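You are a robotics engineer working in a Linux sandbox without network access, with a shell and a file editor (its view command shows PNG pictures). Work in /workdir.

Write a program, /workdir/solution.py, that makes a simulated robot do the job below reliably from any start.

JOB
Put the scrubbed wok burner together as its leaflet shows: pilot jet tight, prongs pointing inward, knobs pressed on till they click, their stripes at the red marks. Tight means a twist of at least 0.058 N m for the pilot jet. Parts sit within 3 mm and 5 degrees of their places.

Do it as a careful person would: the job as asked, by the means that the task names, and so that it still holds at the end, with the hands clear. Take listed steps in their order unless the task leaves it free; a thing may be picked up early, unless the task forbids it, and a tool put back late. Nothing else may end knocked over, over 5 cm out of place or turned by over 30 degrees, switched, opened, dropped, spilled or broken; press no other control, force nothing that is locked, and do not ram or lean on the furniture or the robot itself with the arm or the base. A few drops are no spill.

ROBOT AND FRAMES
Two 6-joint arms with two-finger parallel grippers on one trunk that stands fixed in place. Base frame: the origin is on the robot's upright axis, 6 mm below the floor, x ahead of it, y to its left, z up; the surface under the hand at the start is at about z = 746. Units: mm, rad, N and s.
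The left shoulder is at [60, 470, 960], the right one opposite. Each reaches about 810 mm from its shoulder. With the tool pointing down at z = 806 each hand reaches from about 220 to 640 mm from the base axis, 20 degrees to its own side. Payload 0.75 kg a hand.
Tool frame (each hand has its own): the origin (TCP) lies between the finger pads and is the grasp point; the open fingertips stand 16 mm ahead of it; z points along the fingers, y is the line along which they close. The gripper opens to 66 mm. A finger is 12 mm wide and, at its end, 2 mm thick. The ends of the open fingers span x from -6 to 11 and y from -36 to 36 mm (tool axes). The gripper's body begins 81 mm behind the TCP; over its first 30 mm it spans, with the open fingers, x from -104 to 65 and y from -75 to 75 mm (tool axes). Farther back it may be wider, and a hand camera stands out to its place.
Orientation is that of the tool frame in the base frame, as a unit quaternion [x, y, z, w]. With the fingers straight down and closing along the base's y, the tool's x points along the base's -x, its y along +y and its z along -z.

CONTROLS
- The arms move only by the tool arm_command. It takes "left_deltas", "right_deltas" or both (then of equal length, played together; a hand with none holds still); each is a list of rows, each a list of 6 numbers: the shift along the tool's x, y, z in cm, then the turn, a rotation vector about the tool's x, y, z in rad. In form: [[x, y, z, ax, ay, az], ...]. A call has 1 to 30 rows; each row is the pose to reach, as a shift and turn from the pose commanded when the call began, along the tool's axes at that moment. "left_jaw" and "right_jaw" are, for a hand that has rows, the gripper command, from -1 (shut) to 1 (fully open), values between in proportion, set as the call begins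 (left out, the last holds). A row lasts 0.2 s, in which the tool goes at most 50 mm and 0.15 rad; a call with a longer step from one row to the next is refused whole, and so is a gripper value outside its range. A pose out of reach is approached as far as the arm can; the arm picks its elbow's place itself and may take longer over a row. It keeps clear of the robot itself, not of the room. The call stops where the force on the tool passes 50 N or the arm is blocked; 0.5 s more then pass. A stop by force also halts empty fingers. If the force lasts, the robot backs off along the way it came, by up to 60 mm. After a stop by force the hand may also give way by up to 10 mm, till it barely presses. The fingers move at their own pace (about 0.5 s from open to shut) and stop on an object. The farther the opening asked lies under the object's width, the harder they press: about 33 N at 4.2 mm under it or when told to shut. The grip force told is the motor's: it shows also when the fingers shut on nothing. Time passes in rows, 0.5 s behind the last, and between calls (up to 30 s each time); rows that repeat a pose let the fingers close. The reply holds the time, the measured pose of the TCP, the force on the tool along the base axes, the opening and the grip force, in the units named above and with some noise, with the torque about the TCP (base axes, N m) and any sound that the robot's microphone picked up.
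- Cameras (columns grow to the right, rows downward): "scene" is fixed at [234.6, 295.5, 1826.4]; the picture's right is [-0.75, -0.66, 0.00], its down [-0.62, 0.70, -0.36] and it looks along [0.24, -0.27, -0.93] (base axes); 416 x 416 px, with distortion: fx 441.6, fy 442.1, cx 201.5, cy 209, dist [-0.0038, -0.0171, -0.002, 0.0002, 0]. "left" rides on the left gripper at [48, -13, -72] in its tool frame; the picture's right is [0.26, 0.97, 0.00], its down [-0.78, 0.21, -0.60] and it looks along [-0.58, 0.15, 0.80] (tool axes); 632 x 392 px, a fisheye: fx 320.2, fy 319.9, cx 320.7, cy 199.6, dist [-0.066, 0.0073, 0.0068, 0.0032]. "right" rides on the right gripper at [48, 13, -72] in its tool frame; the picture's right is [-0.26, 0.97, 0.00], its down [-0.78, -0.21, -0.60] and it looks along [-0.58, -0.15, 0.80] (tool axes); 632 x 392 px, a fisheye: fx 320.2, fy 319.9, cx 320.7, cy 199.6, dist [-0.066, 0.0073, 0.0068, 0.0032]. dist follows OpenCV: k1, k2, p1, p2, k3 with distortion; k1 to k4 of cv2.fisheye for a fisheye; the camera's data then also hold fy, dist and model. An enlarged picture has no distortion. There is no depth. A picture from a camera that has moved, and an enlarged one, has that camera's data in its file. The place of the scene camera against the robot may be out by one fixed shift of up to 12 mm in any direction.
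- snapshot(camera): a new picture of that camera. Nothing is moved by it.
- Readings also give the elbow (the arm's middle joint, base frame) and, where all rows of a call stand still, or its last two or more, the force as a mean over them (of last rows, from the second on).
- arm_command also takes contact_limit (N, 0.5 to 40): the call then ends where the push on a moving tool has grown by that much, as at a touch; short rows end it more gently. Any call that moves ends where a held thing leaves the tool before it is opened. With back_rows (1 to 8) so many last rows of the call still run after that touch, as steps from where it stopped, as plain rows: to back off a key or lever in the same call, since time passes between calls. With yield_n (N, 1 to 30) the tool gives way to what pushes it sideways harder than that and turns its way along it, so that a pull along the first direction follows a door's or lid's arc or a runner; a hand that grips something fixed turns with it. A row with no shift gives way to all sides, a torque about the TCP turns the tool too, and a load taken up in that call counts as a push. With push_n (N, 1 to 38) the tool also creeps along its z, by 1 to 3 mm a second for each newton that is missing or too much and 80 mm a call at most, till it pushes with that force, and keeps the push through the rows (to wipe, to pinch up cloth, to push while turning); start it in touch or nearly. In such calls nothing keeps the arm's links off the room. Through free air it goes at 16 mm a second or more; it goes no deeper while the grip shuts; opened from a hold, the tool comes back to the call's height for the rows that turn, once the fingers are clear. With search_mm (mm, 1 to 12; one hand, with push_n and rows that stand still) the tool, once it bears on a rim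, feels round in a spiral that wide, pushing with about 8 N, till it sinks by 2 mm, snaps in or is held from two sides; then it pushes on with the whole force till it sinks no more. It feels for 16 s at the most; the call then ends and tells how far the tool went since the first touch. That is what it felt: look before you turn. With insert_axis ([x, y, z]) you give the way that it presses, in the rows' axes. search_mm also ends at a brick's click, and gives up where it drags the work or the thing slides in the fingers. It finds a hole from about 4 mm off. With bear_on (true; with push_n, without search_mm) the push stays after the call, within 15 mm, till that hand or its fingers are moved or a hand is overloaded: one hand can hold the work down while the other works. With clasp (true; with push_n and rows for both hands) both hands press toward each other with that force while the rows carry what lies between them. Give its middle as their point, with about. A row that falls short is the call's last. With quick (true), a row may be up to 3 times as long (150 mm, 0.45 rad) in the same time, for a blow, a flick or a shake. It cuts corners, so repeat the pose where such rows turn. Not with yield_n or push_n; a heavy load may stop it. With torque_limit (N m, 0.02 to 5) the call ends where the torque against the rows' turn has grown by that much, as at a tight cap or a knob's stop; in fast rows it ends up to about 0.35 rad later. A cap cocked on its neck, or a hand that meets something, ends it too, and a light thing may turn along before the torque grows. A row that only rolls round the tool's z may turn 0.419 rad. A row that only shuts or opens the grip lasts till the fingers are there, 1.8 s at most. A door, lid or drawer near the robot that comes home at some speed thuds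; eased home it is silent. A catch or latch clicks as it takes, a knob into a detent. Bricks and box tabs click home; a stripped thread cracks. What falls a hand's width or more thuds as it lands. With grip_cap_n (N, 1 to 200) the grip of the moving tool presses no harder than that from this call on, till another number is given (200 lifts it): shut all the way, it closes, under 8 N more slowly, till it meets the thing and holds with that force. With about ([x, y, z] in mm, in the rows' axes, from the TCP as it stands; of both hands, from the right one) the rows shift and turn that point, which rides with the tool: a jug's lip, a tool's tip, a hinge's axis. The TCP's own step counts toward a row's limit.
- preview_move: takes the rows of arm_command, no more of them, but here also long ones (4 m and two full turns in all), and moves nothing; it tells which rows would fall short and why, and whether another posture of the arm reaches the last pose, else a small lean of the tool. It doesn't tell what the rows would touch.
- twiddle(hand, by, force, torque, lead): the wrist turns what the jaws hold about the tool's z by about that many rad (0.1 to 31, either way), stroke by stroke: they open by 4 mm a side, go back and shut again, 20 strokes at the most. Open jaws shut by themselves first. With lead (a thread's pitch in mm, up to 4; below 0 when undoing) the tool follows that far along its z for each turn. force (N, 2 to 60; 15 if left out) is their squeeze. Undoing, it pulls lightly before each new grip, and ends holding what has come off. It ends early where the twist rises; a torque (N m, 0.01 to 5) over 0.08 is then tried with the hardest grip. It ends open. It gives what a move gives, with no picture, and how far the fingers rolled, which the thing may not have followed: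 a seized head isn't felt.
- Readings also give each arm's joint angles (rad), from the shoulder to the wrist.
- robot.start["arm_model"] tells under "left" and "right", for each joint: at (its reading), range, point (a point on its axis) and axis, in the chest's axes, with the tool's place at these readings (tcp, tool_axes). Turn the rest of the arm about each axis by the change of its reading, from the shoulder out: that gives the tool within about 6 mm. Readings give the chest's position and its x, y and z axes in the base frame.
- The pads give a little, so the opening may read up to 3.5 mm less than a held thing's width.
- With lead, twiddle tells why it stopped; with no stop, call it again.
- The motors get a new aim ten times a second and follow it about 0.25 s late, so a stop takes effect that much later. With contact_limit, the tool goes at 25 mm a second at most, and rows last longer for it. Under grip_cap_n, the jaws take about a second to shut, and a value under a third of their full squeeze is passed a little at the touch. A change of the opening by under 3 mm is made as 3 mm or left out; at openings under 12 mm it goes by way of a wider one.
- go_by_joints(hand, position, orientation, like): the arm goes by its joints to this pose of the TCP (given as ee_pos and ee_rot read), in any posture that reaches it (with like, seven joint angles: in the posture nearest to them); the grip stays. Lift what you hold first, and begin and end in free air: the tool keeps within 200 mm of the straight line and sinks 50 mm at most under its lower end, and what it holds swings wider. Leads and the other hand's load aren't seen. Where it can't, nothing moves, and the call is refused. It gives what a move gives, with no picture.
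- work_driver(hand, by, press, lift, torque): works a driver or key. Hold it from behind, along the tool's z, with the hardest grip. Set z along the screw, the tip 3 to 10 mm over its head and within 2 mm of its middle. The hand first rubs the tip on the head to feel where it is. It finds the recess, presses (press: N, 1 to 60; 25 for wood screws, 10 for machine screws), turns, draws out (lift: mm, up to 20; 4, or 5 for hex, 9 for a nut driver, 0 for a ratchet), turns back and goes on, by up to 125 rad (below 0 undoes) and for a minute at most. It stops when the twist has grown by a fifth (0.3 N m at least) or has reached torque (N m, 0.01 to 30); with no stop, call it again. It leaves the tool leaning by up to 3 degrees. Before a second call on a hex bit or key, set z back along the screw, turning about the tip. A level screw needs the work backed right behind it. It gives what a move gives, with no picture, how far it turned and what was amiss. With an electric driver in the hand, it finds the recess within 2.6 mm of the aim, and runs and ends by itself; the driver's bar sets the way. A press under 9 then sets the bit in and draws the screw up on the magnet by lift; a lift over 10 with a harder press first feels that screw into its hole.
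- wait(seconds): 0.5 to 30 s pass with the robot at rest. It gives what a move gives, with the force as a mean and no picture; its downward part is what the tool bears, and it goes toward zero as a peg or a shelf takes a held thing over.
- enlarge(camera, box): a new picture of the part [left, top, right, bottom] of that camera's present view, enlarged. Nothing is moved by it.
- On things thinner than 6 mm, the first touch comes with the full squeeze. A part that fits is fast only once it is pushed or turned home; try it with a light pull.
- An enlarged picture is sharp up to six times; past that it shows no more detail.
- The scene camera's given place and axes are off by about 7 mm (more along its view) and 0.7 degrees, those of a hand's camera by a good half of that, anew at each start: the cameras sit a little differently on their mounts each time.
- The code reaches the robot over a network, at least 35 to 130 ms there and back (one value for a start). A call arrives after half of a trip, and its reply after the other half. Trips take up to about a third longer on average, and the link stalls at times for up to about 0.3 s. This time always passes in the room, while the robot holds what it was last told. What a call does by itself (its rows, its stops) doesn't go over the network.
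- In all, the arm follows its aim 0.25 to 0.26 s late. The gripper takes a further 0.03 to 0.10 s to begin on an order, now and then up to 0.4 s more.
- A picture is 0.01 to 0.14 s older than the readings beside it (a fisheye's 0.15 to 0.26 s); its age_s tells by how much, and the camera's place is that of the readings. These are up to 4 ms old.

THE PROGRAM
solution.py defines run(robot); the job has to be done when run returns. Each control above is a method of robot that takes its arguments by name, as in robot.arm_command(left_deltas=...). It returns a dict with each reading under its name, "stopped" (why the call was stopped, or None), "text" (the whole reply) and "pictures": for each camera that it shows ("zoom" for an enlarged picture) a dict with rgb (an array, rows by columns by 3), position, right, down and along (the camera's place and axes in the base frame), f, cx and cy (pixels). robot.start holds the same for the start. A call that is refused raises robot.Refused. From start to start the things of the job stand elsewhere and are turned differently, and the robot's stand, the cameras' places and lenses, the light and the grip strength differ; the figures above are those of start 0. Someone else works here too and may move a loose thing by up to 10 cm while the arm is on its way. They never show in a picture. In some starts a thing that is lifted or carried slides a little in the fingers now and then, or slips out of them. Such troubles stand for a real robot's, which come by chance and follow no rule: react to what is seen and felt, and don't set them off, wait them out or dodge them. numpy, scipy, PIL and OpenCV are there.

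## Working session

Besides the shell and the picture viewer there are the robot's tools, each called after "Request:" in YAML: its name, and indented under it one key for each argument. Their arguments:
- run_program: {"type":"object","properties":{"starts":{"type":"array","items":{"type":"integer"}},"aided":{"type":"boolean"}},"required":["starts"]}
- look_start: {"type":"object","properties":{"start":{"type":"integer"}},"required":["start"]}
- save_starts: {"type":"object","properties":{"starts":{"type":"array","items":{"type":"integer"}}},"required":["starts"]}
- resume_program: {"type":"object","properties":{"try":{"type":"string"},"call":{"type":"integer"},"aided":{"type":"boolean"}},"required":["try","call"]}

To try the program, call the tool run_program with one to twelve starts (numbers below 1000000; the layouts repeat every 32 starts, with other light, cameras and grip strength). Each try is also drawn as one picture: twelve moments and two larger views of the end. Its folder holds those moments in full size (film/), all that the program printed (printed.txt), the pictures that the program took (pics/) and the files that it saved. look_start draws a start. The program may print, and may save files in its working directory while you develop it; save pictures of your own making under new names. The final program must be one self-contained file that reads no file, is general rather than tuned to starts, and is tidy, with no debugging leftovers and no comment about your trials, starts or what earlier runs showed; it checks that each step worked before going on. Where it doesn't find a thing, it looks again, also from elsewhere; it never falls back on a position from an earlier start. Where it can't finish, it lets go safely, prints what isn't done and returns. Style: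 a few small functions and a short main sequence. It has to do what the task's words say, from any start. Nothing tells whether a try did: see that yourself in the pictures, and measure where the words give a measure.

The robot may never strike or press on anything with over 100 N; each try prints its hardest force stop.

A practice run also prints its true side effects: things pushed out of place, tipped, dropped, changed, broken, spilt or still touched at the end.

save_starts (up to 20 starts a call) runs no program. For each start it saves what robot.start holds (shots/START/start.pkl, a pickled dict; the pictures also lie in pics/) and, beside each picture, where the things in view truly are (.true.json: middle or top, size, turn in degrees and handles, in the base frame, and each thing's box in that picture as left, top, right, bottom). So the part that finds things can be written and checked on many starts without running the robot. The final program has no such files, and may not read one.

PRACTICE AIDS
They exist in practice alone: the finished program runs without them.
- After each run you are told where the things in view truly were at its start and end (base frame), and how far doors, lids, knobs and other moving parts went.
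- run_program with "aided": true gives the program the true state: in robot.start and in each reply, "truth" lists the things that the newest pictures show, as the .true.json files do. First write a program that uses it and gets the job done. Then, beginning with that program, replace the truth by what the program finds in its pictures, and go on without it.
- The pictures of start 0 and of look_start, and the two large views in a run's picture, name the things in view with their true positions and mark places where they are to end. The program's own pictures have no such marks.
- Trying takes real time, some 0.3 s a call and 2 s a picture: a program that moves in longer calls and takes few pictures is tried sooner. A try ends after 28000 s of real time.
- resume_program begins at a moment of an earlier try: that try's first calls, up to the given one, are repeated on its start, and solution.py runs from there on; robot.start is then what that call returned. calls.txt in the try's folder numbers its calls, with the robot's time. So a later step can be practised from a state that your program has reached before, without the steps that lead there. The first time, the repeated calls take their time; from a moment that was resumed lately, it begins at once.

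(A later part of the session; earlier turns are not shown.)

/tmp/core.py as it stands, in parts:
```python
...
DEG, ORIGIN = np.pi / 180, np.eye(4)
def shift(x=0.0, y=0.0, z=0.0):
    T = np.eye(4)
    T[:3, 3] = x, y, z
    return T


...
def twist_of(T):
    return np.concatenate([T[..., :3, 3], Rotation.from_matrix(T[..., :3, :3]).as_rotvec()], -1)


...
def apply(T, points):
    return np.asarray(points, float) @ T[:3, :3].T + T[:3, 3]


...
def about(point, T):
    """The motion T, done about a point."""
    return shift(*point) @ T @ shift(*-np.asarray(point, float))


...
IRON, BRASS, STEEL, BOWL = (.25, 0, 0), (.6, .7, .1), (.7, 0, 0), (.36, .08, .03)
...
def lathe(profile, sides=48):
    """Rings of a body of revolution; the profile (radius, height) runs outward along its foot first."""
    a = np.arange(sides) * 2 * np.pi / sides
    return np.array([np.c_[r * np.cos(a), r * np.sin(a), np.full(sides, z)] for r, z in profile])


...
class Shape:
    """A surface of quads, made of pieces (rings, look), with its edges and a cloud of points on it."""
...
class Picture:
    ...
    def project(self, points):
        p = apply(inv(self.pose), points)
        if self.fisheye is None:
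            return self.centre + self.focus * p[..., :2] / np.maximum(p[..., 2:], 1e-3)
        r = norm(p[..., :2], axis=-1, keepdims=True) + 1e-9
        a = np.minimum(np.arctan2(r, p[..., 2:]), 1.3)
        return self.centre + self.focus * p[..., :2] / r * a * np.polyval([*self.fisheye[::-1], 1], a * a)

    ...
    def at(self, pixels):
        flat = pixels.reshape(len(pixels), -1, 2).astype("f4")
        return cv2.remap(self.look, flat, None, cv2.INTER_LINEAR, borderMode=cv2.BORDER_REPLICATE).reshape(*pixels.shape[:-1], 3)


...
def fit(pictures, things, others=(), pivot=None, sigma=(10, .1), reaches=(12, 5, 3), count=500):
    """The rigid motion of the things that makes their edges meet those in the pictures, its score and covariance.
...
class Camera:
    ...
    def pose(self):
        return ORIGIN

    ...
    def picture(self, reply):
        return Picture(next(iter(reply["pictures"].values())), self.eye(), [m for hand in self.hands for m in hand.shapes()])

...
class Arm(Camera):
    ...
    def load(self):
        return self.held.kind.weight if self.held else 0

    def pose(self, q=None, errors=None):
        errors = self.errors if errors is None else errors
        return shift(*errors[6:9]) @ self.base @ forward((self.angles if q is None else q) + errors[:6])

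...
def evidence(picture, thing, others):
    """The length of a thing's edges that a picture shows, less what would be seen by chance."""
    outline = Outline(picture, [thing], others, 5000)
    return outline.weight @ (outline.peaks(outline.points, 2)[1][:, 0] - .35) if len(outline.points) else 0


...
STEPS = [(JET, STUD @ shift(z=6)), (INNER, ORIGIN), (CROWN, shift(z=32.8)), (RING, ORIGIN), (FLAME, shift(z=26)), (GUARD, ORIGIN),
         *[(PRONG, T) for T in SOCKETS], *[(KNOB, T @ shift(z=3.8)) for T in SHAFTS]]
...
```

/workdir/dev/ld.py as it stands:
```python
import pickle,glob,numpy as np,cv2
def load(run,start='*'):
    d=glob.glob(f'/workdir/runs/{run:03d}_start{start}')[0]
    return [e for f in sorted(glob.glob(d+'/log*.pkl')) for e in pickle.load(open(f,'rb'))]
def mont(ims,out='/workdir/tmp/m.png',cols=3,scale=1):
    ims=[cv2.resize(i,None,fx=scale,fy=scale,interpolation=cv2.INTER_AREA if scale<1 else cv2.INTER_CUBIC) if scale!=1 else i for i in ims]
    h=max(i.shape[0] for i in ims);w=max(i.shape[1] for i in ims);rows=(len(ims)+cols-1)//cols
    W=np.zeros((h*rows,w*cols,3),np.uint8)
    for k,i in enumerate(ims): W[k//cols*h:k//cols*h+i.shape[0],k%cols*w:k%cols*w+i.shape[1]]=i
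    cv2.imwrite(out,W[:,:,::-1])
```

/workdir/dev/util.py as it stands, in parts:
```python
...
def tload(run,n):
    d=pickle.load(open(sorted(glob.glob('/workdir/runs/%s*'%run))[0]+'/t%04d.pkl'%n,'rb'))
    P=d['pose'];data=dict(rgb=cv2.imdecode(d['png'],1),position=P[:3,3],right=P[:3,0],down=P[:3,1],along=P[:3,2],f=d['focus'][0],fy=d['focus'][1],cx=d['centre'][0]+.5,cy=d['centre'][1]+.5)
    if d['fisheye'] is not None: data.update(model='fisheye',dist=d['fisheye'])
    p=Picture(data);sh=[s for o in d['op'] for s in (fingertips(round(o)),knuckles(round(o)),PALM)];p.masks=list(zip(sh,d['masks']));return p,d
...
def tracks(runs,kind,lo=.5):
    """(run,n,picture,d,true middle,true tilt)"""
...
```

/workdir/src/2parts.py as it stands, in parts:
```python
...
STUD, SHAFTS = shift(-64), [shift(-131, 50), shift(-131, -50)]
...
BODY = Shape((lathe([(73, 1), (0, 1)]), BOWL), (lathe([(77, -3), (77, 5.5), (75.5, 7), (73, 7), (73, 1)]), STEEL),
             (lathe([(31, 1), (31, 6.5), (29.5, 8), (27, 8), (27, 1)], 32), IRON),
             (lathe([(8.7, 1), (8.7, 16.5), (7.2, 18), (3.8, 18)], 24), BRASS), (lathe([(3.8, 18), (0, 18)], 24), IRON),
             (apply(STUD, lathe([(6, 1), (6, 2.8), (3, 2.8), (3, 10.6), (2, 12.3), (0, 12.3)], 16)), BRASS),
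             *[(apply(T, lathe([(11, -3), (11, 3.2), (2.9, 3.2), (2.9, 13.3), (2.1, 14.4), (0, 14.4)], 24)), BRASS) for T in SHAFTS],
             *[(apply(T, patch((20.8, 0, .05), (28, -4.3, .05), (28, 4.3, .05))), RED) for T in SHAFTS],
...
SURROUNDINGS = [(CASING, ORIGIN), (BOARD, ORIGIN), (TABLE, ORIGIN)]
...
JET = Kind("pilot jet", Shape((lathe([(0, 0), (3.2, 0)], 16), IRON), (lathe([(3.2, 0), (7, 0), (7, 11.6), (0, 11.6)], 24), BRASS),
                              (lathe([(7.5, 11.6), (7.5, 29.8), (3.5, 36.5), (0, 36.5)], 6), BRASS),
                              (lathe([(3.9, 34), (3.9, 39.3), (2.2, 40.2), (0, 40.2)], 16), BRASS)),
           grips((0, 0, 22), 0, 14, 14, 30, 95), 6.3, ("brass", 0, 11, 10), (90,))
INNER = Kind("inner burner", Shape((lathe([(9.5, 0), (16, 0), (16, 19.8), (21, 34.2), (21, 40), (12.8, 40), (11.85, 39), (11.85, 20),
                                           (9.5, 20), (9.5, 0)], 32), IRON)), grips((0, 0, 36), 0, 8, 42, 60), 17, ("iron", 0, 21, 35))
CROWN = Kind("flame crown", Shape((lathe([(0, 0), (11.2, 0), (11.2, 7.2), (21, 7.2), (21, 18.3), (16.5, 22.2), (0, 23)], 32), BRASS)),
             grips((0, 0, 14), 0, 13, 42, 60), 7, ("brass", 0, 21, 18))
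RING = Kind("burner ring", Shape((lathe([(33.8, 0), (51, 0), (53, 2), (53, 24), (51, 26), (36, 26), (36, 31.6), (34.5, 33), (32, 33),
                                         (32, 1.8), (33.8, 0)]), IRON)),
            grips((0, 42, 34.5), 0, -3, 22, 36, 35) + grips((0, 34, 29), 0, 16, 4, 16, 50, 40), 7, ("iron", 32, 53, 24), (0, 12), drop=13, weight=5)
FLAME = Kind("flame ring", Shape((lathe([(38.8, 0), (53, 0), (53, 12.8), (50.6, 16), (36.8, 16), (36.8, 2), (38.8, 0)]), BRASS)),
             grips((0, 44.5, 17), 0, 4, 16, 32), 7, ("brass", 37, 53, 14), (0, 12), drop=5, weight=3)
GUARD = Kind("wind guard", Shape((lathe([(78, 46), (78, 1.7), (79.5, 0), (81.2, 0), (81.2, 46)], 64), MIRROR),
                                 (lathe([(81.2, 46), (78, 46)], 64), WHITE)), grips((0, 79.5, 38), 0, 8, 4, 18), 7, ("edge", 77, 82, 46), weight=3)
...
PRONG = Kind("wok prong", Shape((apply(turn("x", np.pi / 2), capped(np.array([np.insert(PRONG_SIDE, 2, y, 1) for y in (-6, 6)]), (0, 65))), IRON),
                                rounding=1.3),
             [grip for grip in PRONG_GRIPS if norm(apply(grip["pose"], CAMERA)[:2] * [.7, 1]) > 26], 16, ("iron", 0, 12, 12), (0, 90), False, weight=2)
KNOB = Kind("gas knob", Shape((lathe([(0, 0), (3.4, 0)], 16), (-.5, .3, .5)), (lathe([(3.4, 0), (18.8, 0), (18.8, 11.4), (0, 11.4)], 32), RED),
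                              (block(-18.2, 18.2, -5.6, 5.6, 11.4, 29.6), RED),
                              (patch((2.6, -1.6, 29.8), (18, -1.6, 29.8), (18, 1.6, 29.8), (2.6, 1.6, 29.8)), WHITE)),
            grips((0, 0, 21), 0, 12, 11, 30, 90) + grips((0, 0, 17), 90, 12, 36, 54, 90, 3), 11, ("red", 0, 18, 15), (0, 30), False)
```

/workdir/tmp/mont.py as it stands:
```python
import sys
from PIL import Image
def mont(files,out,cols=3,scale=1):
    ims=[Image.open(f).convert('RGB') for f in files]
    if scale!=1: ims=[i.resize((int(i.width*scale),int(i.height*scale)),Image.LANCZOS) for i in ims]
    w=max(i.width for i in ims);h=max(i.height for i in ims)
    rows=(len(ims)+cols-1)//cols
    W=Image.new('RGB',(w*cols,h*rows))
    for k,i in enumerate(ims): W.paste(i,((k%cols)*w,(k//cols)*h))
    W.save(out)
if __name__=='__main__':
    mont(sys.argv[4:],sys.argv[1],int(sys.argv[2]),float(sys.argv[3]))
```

View /workdir/tmp/a.png

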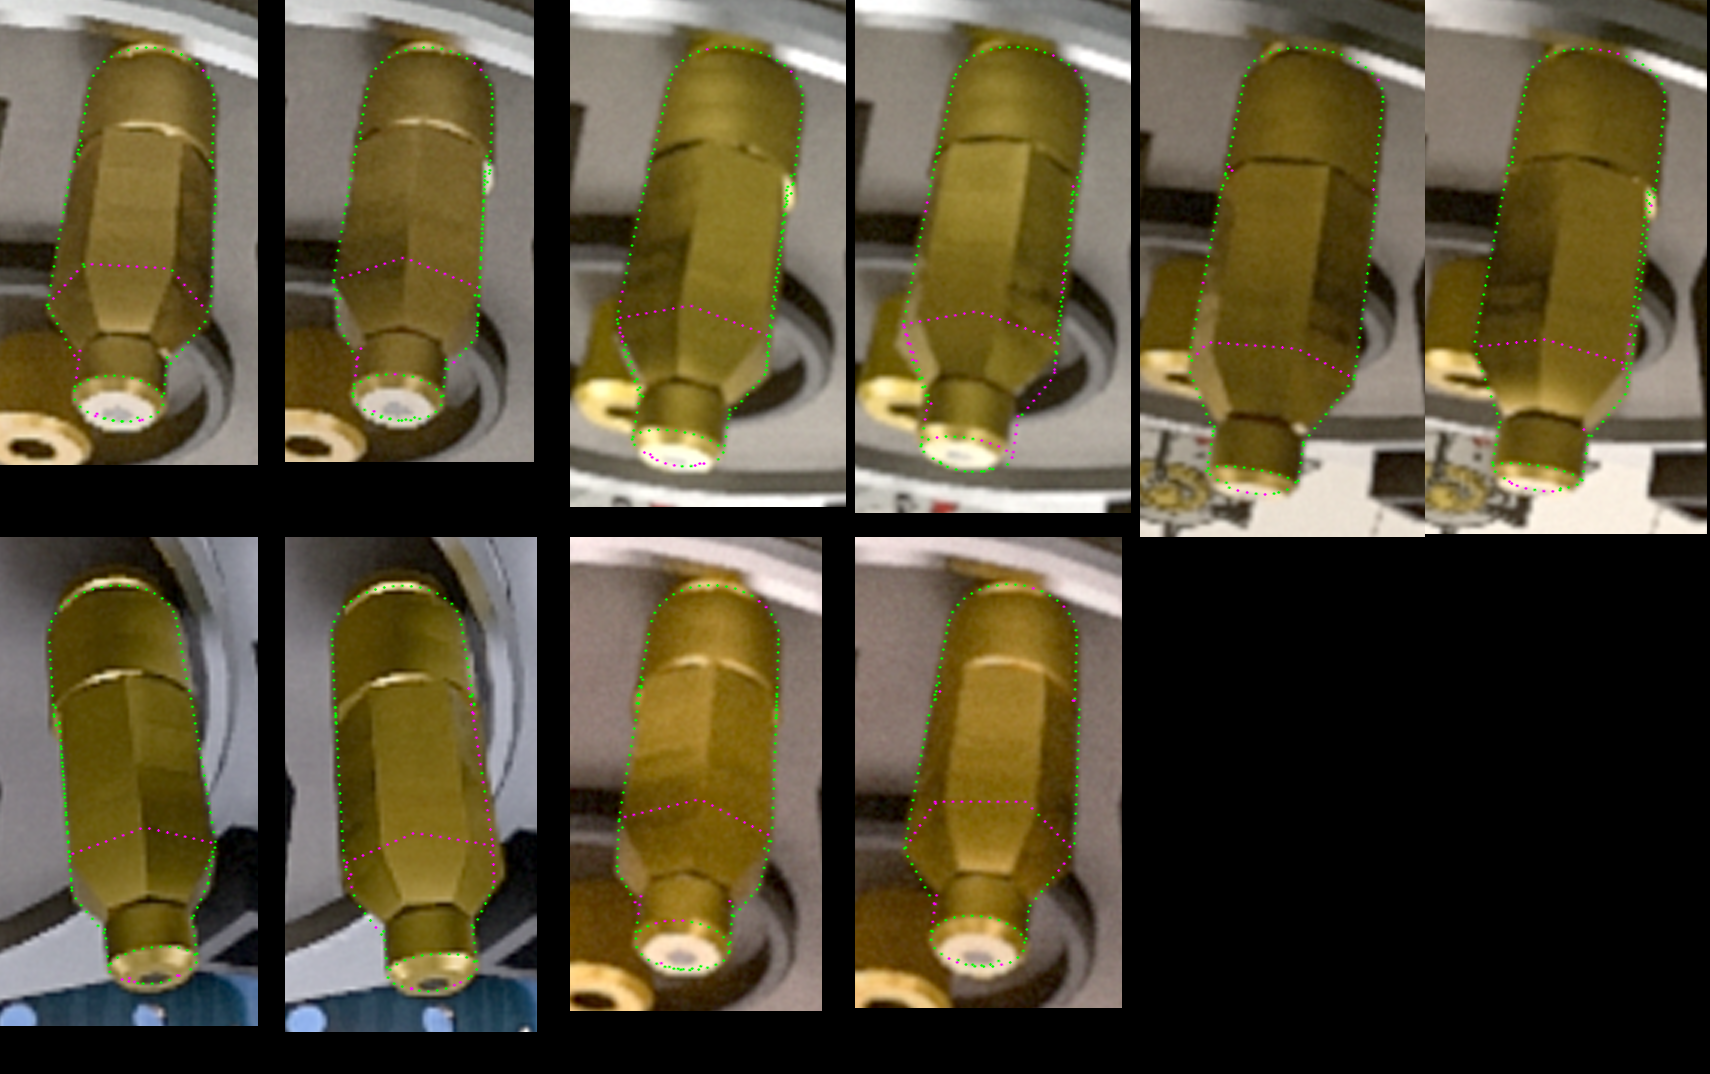

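```bash
cd /workdir/dev && export OMP_NUM_THREADS=1 && cat > j1.py <<'E'
from util import *
import os
def flats(picture,T):
    eye=apply(inv(T),picture.pose[:3,3])
    a=np.arctan2(eye[1],eye[0])+np.arange(-46,47,2)*DEG
    shade=picture.at(picture.project(apply(T,[np.c_[7.6*np.cos(a),7.6*np.sin(a),0*a+z] for z in range(14,28)])))[...,0].mean(0)
    return np.gradient(shade)**2@np.exp(6j*a)/(np.gradient(shade)**2).sum()
RJ=Shape((lathe([(0, 0), (3.2, 0)], 16), IRON), (lathe([(3.2, 0), (7, 0), (7, 11.6), (7.4,11.7),(7.4,30.5),(3.9,36),(3.9, 39.3), (2.2, 40.2), (0, 40.2)], 24), BRASS))
for sh in (JET.shape,RJ):
 for d in sorted(glob.glob('/workdir/runs/032*')):
    run=os.path.basename(d);out=[];Z=[];S=[]
    for f in sorted(glob.glob(d+'/t*.pkl')):
        x=pickle.load(open(f,'rb'))
        if 'tr' not in x: continue
        p,x=tload(run,int(f[-8:-4]));ot=[(BODY,ORIGIN),*SURROUNDINGS];R=[]
        T=STUD@shift(z=4.5)
        M,sc,_=fit([p],[(sh,T)],ot,sigma=(.7,.7,1.5,.01,.01,.01),reaches=(6,4,3));T=M@T
        c=flats(p,T);out.append((np.degrees(np.angle(c))/6-x['tr']['yaw']+30)%60-30);Z.append(T[2,3]);S.append(sc)
    print(run,np.round(out).astype(int),np.array2string(np.array(Z),precision=1),'%.2f'%np.mean(S))
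E
python j1.py
```

```text
032_start0 [ 23 -22  24 -24  23  26  23  29  24  27  23 -28  23  23  23  23  23] [6.3 6.5 6.  5.5 5.7 5.7 5.3 5.3 5.3 4.8 4.7 4.4 4.3 4.3 4.5 4.4 4.1] 0.55
032_start1 [-28 -28 -29 -28 -30 -29 -29 -29 -29 -29  30 -30 -29 -29 -29 -28 -28] [6.1 5.9 6.  5.5 6.  4.9 5.6 4.7 5.  4.6 4.5 4.3 4.5 4.3 4.2 4.1 4.2] 0.57
032_start13 [27 28 27 27 27 27 27 26 27 26 27 26 26 27 27 27 27] [6.  5.7 5.4 5.1 5.  4.7 4.5 4.2 4.1 3.7 3.7 4.  4.  4.1 4.  4.4 4.2] 0.56
032_start21 [-29  29  27  30  16  29  23  29  16  29  17  30  29  30  30 -30 -30] [5.1 5.4 4.8 4.9 4.3 4.3 3.9 3.9 3.3 3.5 2.9 3.  2.7 2.7 2.8 2.9 2.7] 0.62
032_start5 [28 28 28 27 27 27 28 27 28 27 28 27 29 28 26 27 26] [6.  6.  5.2 5.6 4.8 5.6 4.1 5.8 4.4 5.2 4.2 4.7 3.8 3.9 3.9 3.6 3.7] 0.54
032_start9 [26] [5.6] 0.49
032_start0 [ 24 -16  24 -24  24  27  24 -28  24  30  24 -27  24  24  24  24  24] [4.3 4.1 4.  4.8 4.5 4.5 4.1 3.9 3.6 3.4 3.7 3.6 3.6 3.7 3.8 4.  3.3] 0.50
032_start1 [-28 -29 -27 -29 -26 -29 -28 -29 -27 -28 -28 -28 -28 -28 -28 -28 -28] [5.3 4.2 4.8 3.6 4.1 4.1 4.  3.7 4.3 4.2 4.  3.8 3.9 3.9 3.8 3.8 3.9] 0.52
032_start13 [ 26 -28  27  27  27  27  27  26  27  26  27  26  26  27  27  27  27] [4.6 4.3 4.4 4.8 4.5 4.5 4.4 3.8 3.9 3.5 4.5 3.9 4.  4.2 3.9 4.1 4. ] 0.50
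032_start21 [-30  29  27  30  17  30  24  30  16  29  18  30  29  29  29  29  29] [4.4 4.1 4.  3.8 3.8 4.  3.5 3.6 3.2 3.1 2.8 2.7 2.4 2.6 2.5 2.5 2.5] 0.56
032_start5 [-28  28  28  28  27  28  28  28  27  28  28  28 -29 -29  30  29  29] [4.3 5.2 4.7 4.7 4.4 4.5 3.8 3.8 3.5 4.4 4.1 4.  3.5 3.7 3.7 3.4 3.4] 0.49
032_start9 [24] [4.2] 0.45
```

```bash
cd /workdir/dev && export OMP_NUM_THREADS=1 && cat > k1.py <<'E'
from util import *
import os
runs=[os.path.basename(d) for d in sorted(glob.glob('/workdir/runs/03[012]*'))]
for kind in (INNER,CROWN,RING,FLAME,GUARD,PRONG,KNOB,JET):
    pos=[];neg=[]
    for run,n,p,d,mid,tilt in tracks(runs,kind,.3):
        seat=min([s for k,s in STEPS if k is kind],key=lambda s:norm(apply(s,kind.shape.middle)-mid));off=mid-apply(seat,kind.shape.middle)
        if norm(off)>22: continue
        ot=d['others'];M,sc,_=fit([p],[(kind.shape,seat)],ot,sigma=(.3,.3,.01,1e-4,1e-4,.01),reaches=(4,3))
        e=evidence(p,(kind.shape,M@seat),ot);f=evidence(p,(kind.shape,d['result'][1]),ot)
        r=d['result'][1];err=norm(apply(r,kind.shape.middle)-mid)
        (pos if norm(off)<2 and tilt<3 else neg).append((e/max(f,1),sc,norm(twist_of(about(-mid,M))[:3]),norm(off),tilt,err,run[2:].replace('_start',':'),n))
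    print(kind.name,len(pos),len(neg))
    F=lambda L:' | '.join('%.2f s%.2f m%.1f o%.0f t%d e%.0f %s@%d'%x for x in L)
    print('  pos',F(sorted(pos)[:6]));print('  neg',F(sorted(neg)[::-1][:6]))
E
python k1.py
```

```text
inner burner 19 13
  pos -0.36 s0.27 m0.4 o1 t0 e2 2:1@272 | 0.16 s0.34 m0.5 o1 t0 e2 1:7@229 | 0.48 s0.32 m0.7 o1 t0 e2 2:5@265 | 0.74 s0.47 m0.8 o1 t0 e1 2:0@280 | 0.75 s0.36 m0.4 o1 t0 e1 1:12@208 | 0.77 s0.41 m1.1 o1 t1 e2 2:21@234
  neg 0.28 s0.37 m0.7 o22 t1 e2 2:21@221 | -0.01 s0.25 m0.4 o19 t1 e1 1:1@190 | -0.07 s0.21 m0.1 o18 t0 e1 1:1@204 | -0.09 s0.21 m0.4 o18 t0 e0 1:1@179 | -0.10 s0.22 m0.4 o18 t0 e0 1:1@242 | -0.10 s0.24 m0.9 o18 t0 e1 1:1@216
flame crown 13 12
  pos -0.06 s0.21 m0.5 o1 t2 e1 2:13@335 | 0.17 s0.39 m0.8 o2 t0 e2 2:0@347 | 0.94 s0.56 m1.4 o2 t2 e2 2:1@313 | 0.96 s0.73 m1.0 o1 t2 e1 1:12@278 | 0.96 s0.80 m1.1 o2 t1 e1 2:21@269 | 0.99 s0.79 m0.8 o2 t1 e2 2:5@304
  neg 0.18 s0.36 m0.4 o3 t2 e2 1:7@325 | 0.13 s0.31 m1.1 o6 t13 e1 1:7@295 | -0.01 s0.29 m0.4 o6 t12 e2 1:7@305 | -0.03 s0.21 m0.2 o3 t2 e2 1:7@324 | -0.10 s0.24 m0.7 o19 t2 e1 2:1@301 | -0.10 s0.21 m0.4 o16 t1 e1 2:21@260
burner ring 4 5
  pos 0.40 s0.40 m1.0 o1 t0 e4 2:13@383 | 0.93 s0.70 m1.4 o1 t0 e3 2:13@386 | 0.96 s0.71 m0.6 o1 t0 e1 1:12@319 | 0.98 s0.74 m1.4 o1 t0 e1 2:13@395
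  neg 1.13 s0.75 m0.9 o2 t0 e1 1:7@399 | 0.77 s0.56 m0.7 o2 t0 e1 1:7@394 | 0.30 s0.53 m0.3 o4 t1 e1 1:12@316 | 0.13 s0.35 m0.4 o3 t3 e2 2:13@380 | 0.09 s0.29 m0.3 o5 t1 e1 1:7@391
flame ring 5 1
  pos 0.77 s0.59 m0.4 o2 t1 e2 2:13@422 | 0.95 s0.64 m0.7 o2 t1 e1 1:12@352 | 1.05 s0.81 m1.2 o2 t0 e0 1:7@443 | 1.07 s0.79 m0.4 o1 t0 e2 2:13@425 | 1.19 s0.84 m1.2 o2 t0 e1 1:12@355
  neg 0.58 s0.52 m1.7 o4 t1 e1 1:7@440
wind guard 6 0
  pos 0.97 s0.63 m0.4 o2 t1 e2 2:13@461 | 0.97 s0.74 m0.5 o1 t0 e2 2:13@464 | 1.07 s0.75 m1.1 o2 t0 e1 1:7@483 | 1.17 s0.77 m0.6 o1 t0 e1 1:12@394 | 1.25 s0.74 m0.4 o1 t0 e2 1:12@391 | 1.45 s0.68 m0.6 o2 t0 e2 1:7@480
  neg 
wok prong 8 54
  pos 0.80 s0.55 m0.3 o2 t1 e2 1:7@522 | 0.91 s0.55 m0.1 o1 t0 e2 1:12@472 | 0.97 s0.68 m0.1 o1 t0 e1 1:12@562 | 0.97 s0.61 m0.4 o1 t0 e1 1:12@473 | 0.99 s0.67 m0.6 o2 t0 e1 1:7@525 | 0.99 s0.62 m0.7 o1 t0 e1 1:7@648
  neg 0.73 s0.48 m0.2 o2 t3 e1 1:7@601 | 0.62 s0.58 m0.1 o2 t3 e1 1:12@612 | 0.48 s0.49 m0.2 o2 t3 e2 2:13@507 | 0.42 s0.47 m0.7 o2 t3 e2 2:13@513 | 0.36 s0.40 m0.5 o4 t7 e1 1:12@615 | 0.27 s0.33 m1.1 o2 t3 e1 1:7@606
gas knob 2 1
  pos 0.93 s0.74 m0.5 o1 t0 e1 0:1@158 | 0.99 s0.83 m0.8 o1 t0 e1 0:1@155
  neg 1.28 s0.76 m0.2 o2 t2 e2 0:1@137
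pilot jet 20 17
  pos 0.66 s0.53 m0.3 o1 t0 e2 2:5@88 | 0.70 s0.47 m0.3 o1 t0 e1 1:12@116 | 0.72 s0.51 m0.3 o1 t0 e1 2:9@151 | 0.73 s0.49 m0.7 o1 t0 e1 1:5@106 | 0.73 s0.54 m0.3 o1 t0 e1 2:21@85 | 0.74 s0.50 m0.4 o1 t0 e0 2:21@88
  neg 0.49 s0.42 m0.2 o3 t0 e1 1:5@485 | 0.47 s0.41 m0.5 o4 t0 e3 1:5@580 | 0.46 s0.35 m0.2 o3 t0 e1 1:5@202 | 0.44 s0.37 m0.2 o3 t0 e2 1:5@390 | 0.38 s0.36 m0.3 o4 t0 e3 1:5@681 | 0.25 s0.28 m0.2 o5 t0 e1 1:7@89
```

```bash
cd /workdir && export OMP_NUM_THREADS=1 && ls runs/032_start13/film | head -20 && python tmp/mont.py tmp/a.png 3 1.3 shots/{2,3,20,26,27,8}/pics/000_scene.png; cd dev; python p4.py 2:0 3:0 20:0 26:2 27:5 8:3 7:3 0:3 29:3 31:9
```

```text
00_0s.png
01_41s.png
02_110s.png
03_157s.png
04_228s.png
05_358s.png
06_494s.png
07_754s.png
08_884s.png
09_1038s.png
10_1279s.png
11_1465s.png
2 pilot jet [-122.9 -126.9  -38. ] axis [-1.  -0.2  0. ] dist seat [660, 637] pick [717, 504]
   take 
   seat R20u.0.0 R20u.0.0 R25u.0.1 R25u.0.1 L25u.0.3 L25u.0.3
3 pilot jet [-188.8 -151.   -50. ] axis [-0.1 -1.   0. ] dist seat [655, 630] pick [692, 434]
   take 
   seat R20u.0.0 R20u.0.0 R25u.0.1 R25u.0.1 L25u.0.2 L25u.0.2
20 pilot jet [-130.  -141.4  -37. ] axis [0.9 0.4 0. ] dist seat [631, 640] pick [711, 496]
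   take 
   seat L20u.0.0 L20u.0.0 L25u.0.1 R25u.0.1 R25u.0.1 L25u.0.1
26 flame crown [ 120.3 -178.9  -44.5] axis [0. 0. 1.] dist seat [649, 736] pick [859, 728]
   take 
   seat L25u.0.1 L25u.0.1 L30u.0.3 L30u.0.3 L35u.0.5 L35u.0.5
27 wind guard [ 21.1 256.4 -45. ] axis [0. 0. 1.] dist seat [825, 690] pick [701, 875]
   take L30d.1.3 L25u.1.8 L35d.1.9 L25d.2.0 L25d.2.1 L30u.2.3
   seat R25u.0.2 R30u.0.3 R35u.0.5 R25u.0.7 R40u.0.8 R40u.1.1
8 burner ring [ 106.2 -294.9  -44.5] axis [0. 0. 1.] dist seat [716, 752] pick [1002, 716]
   take R40u#21.1 R40u#21.1 R45u#21.5 R35u#22.0 R35u#22.0 R50u#22.3
   seat L40u#22.9 L40u#22.9 L45u#23.2 L45u#23.3 L35u#23.4 L35u#23.4
7 burner ring [ 139.4 -294.8  -45.5] axis [0. 0. 1.] dist seat [673, 726] pick [986, 719]
   take R40u#21.1 R40u#21.1 R45u#21.8 R45u#22.0 R50u#22.5 R35u#22.5
   seat L30u#22.3 L30u#22.3 L35u#22.5 L35u#22.5 L25u#22.6 L25u#22.6
0 burner ring [ 114.1 -373.8  -45.5] axis [0. 0. 1.] dist seat [669, 773] pick [1023, 721]
   take R40u#21.1 R40u#21.1 R45u#21.4 R45u#21.4 R50u#21.7 R50u#22.5
   seat L30u#22.3 L30u#22.3 L25u#22.4 L25u#22.4 L35u#22.5 L35u#22.5
29 burner ring [ 140.2 -355.4  -46.5] axis [0. 0. 1.] dist seat [612, 788] pick [965, 734]
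   take R50u#22.7 R45u#22.9 R45u#23.9 R50d#24.3 R50u#24.4 R50d#24.5
   seat L10u#21.9 L10u#21.9 L15u#21.9 L15u#21.9 L20u#22.0 L20u#22.0
31 wok prong [-146.   334.5  -45. ] axis [0. 0. 1.] dist seat [785, 578] pick [443, 818]
   take L05u.-0.1 L00u.-0.0 L00d.0.0 L05d.0.1 L05d.0.1 L10d.0.3
   seat R10d.0.3 R15d.0.5 R05d.0.6 R20d.0.7 R20u~0.8 R05u.0.8
   retake [-71.4 -71.4] R10d.0.3 R15d.0.5 R05d.0.6 R20d.0.7 R20u~0.8 R05u.0.8
   retake [-71.4 -71.4] R10u=1.8 R00d.1.8 R05u~2.2 R00u.2.3 R15d=2.8 R20d=4.4
```

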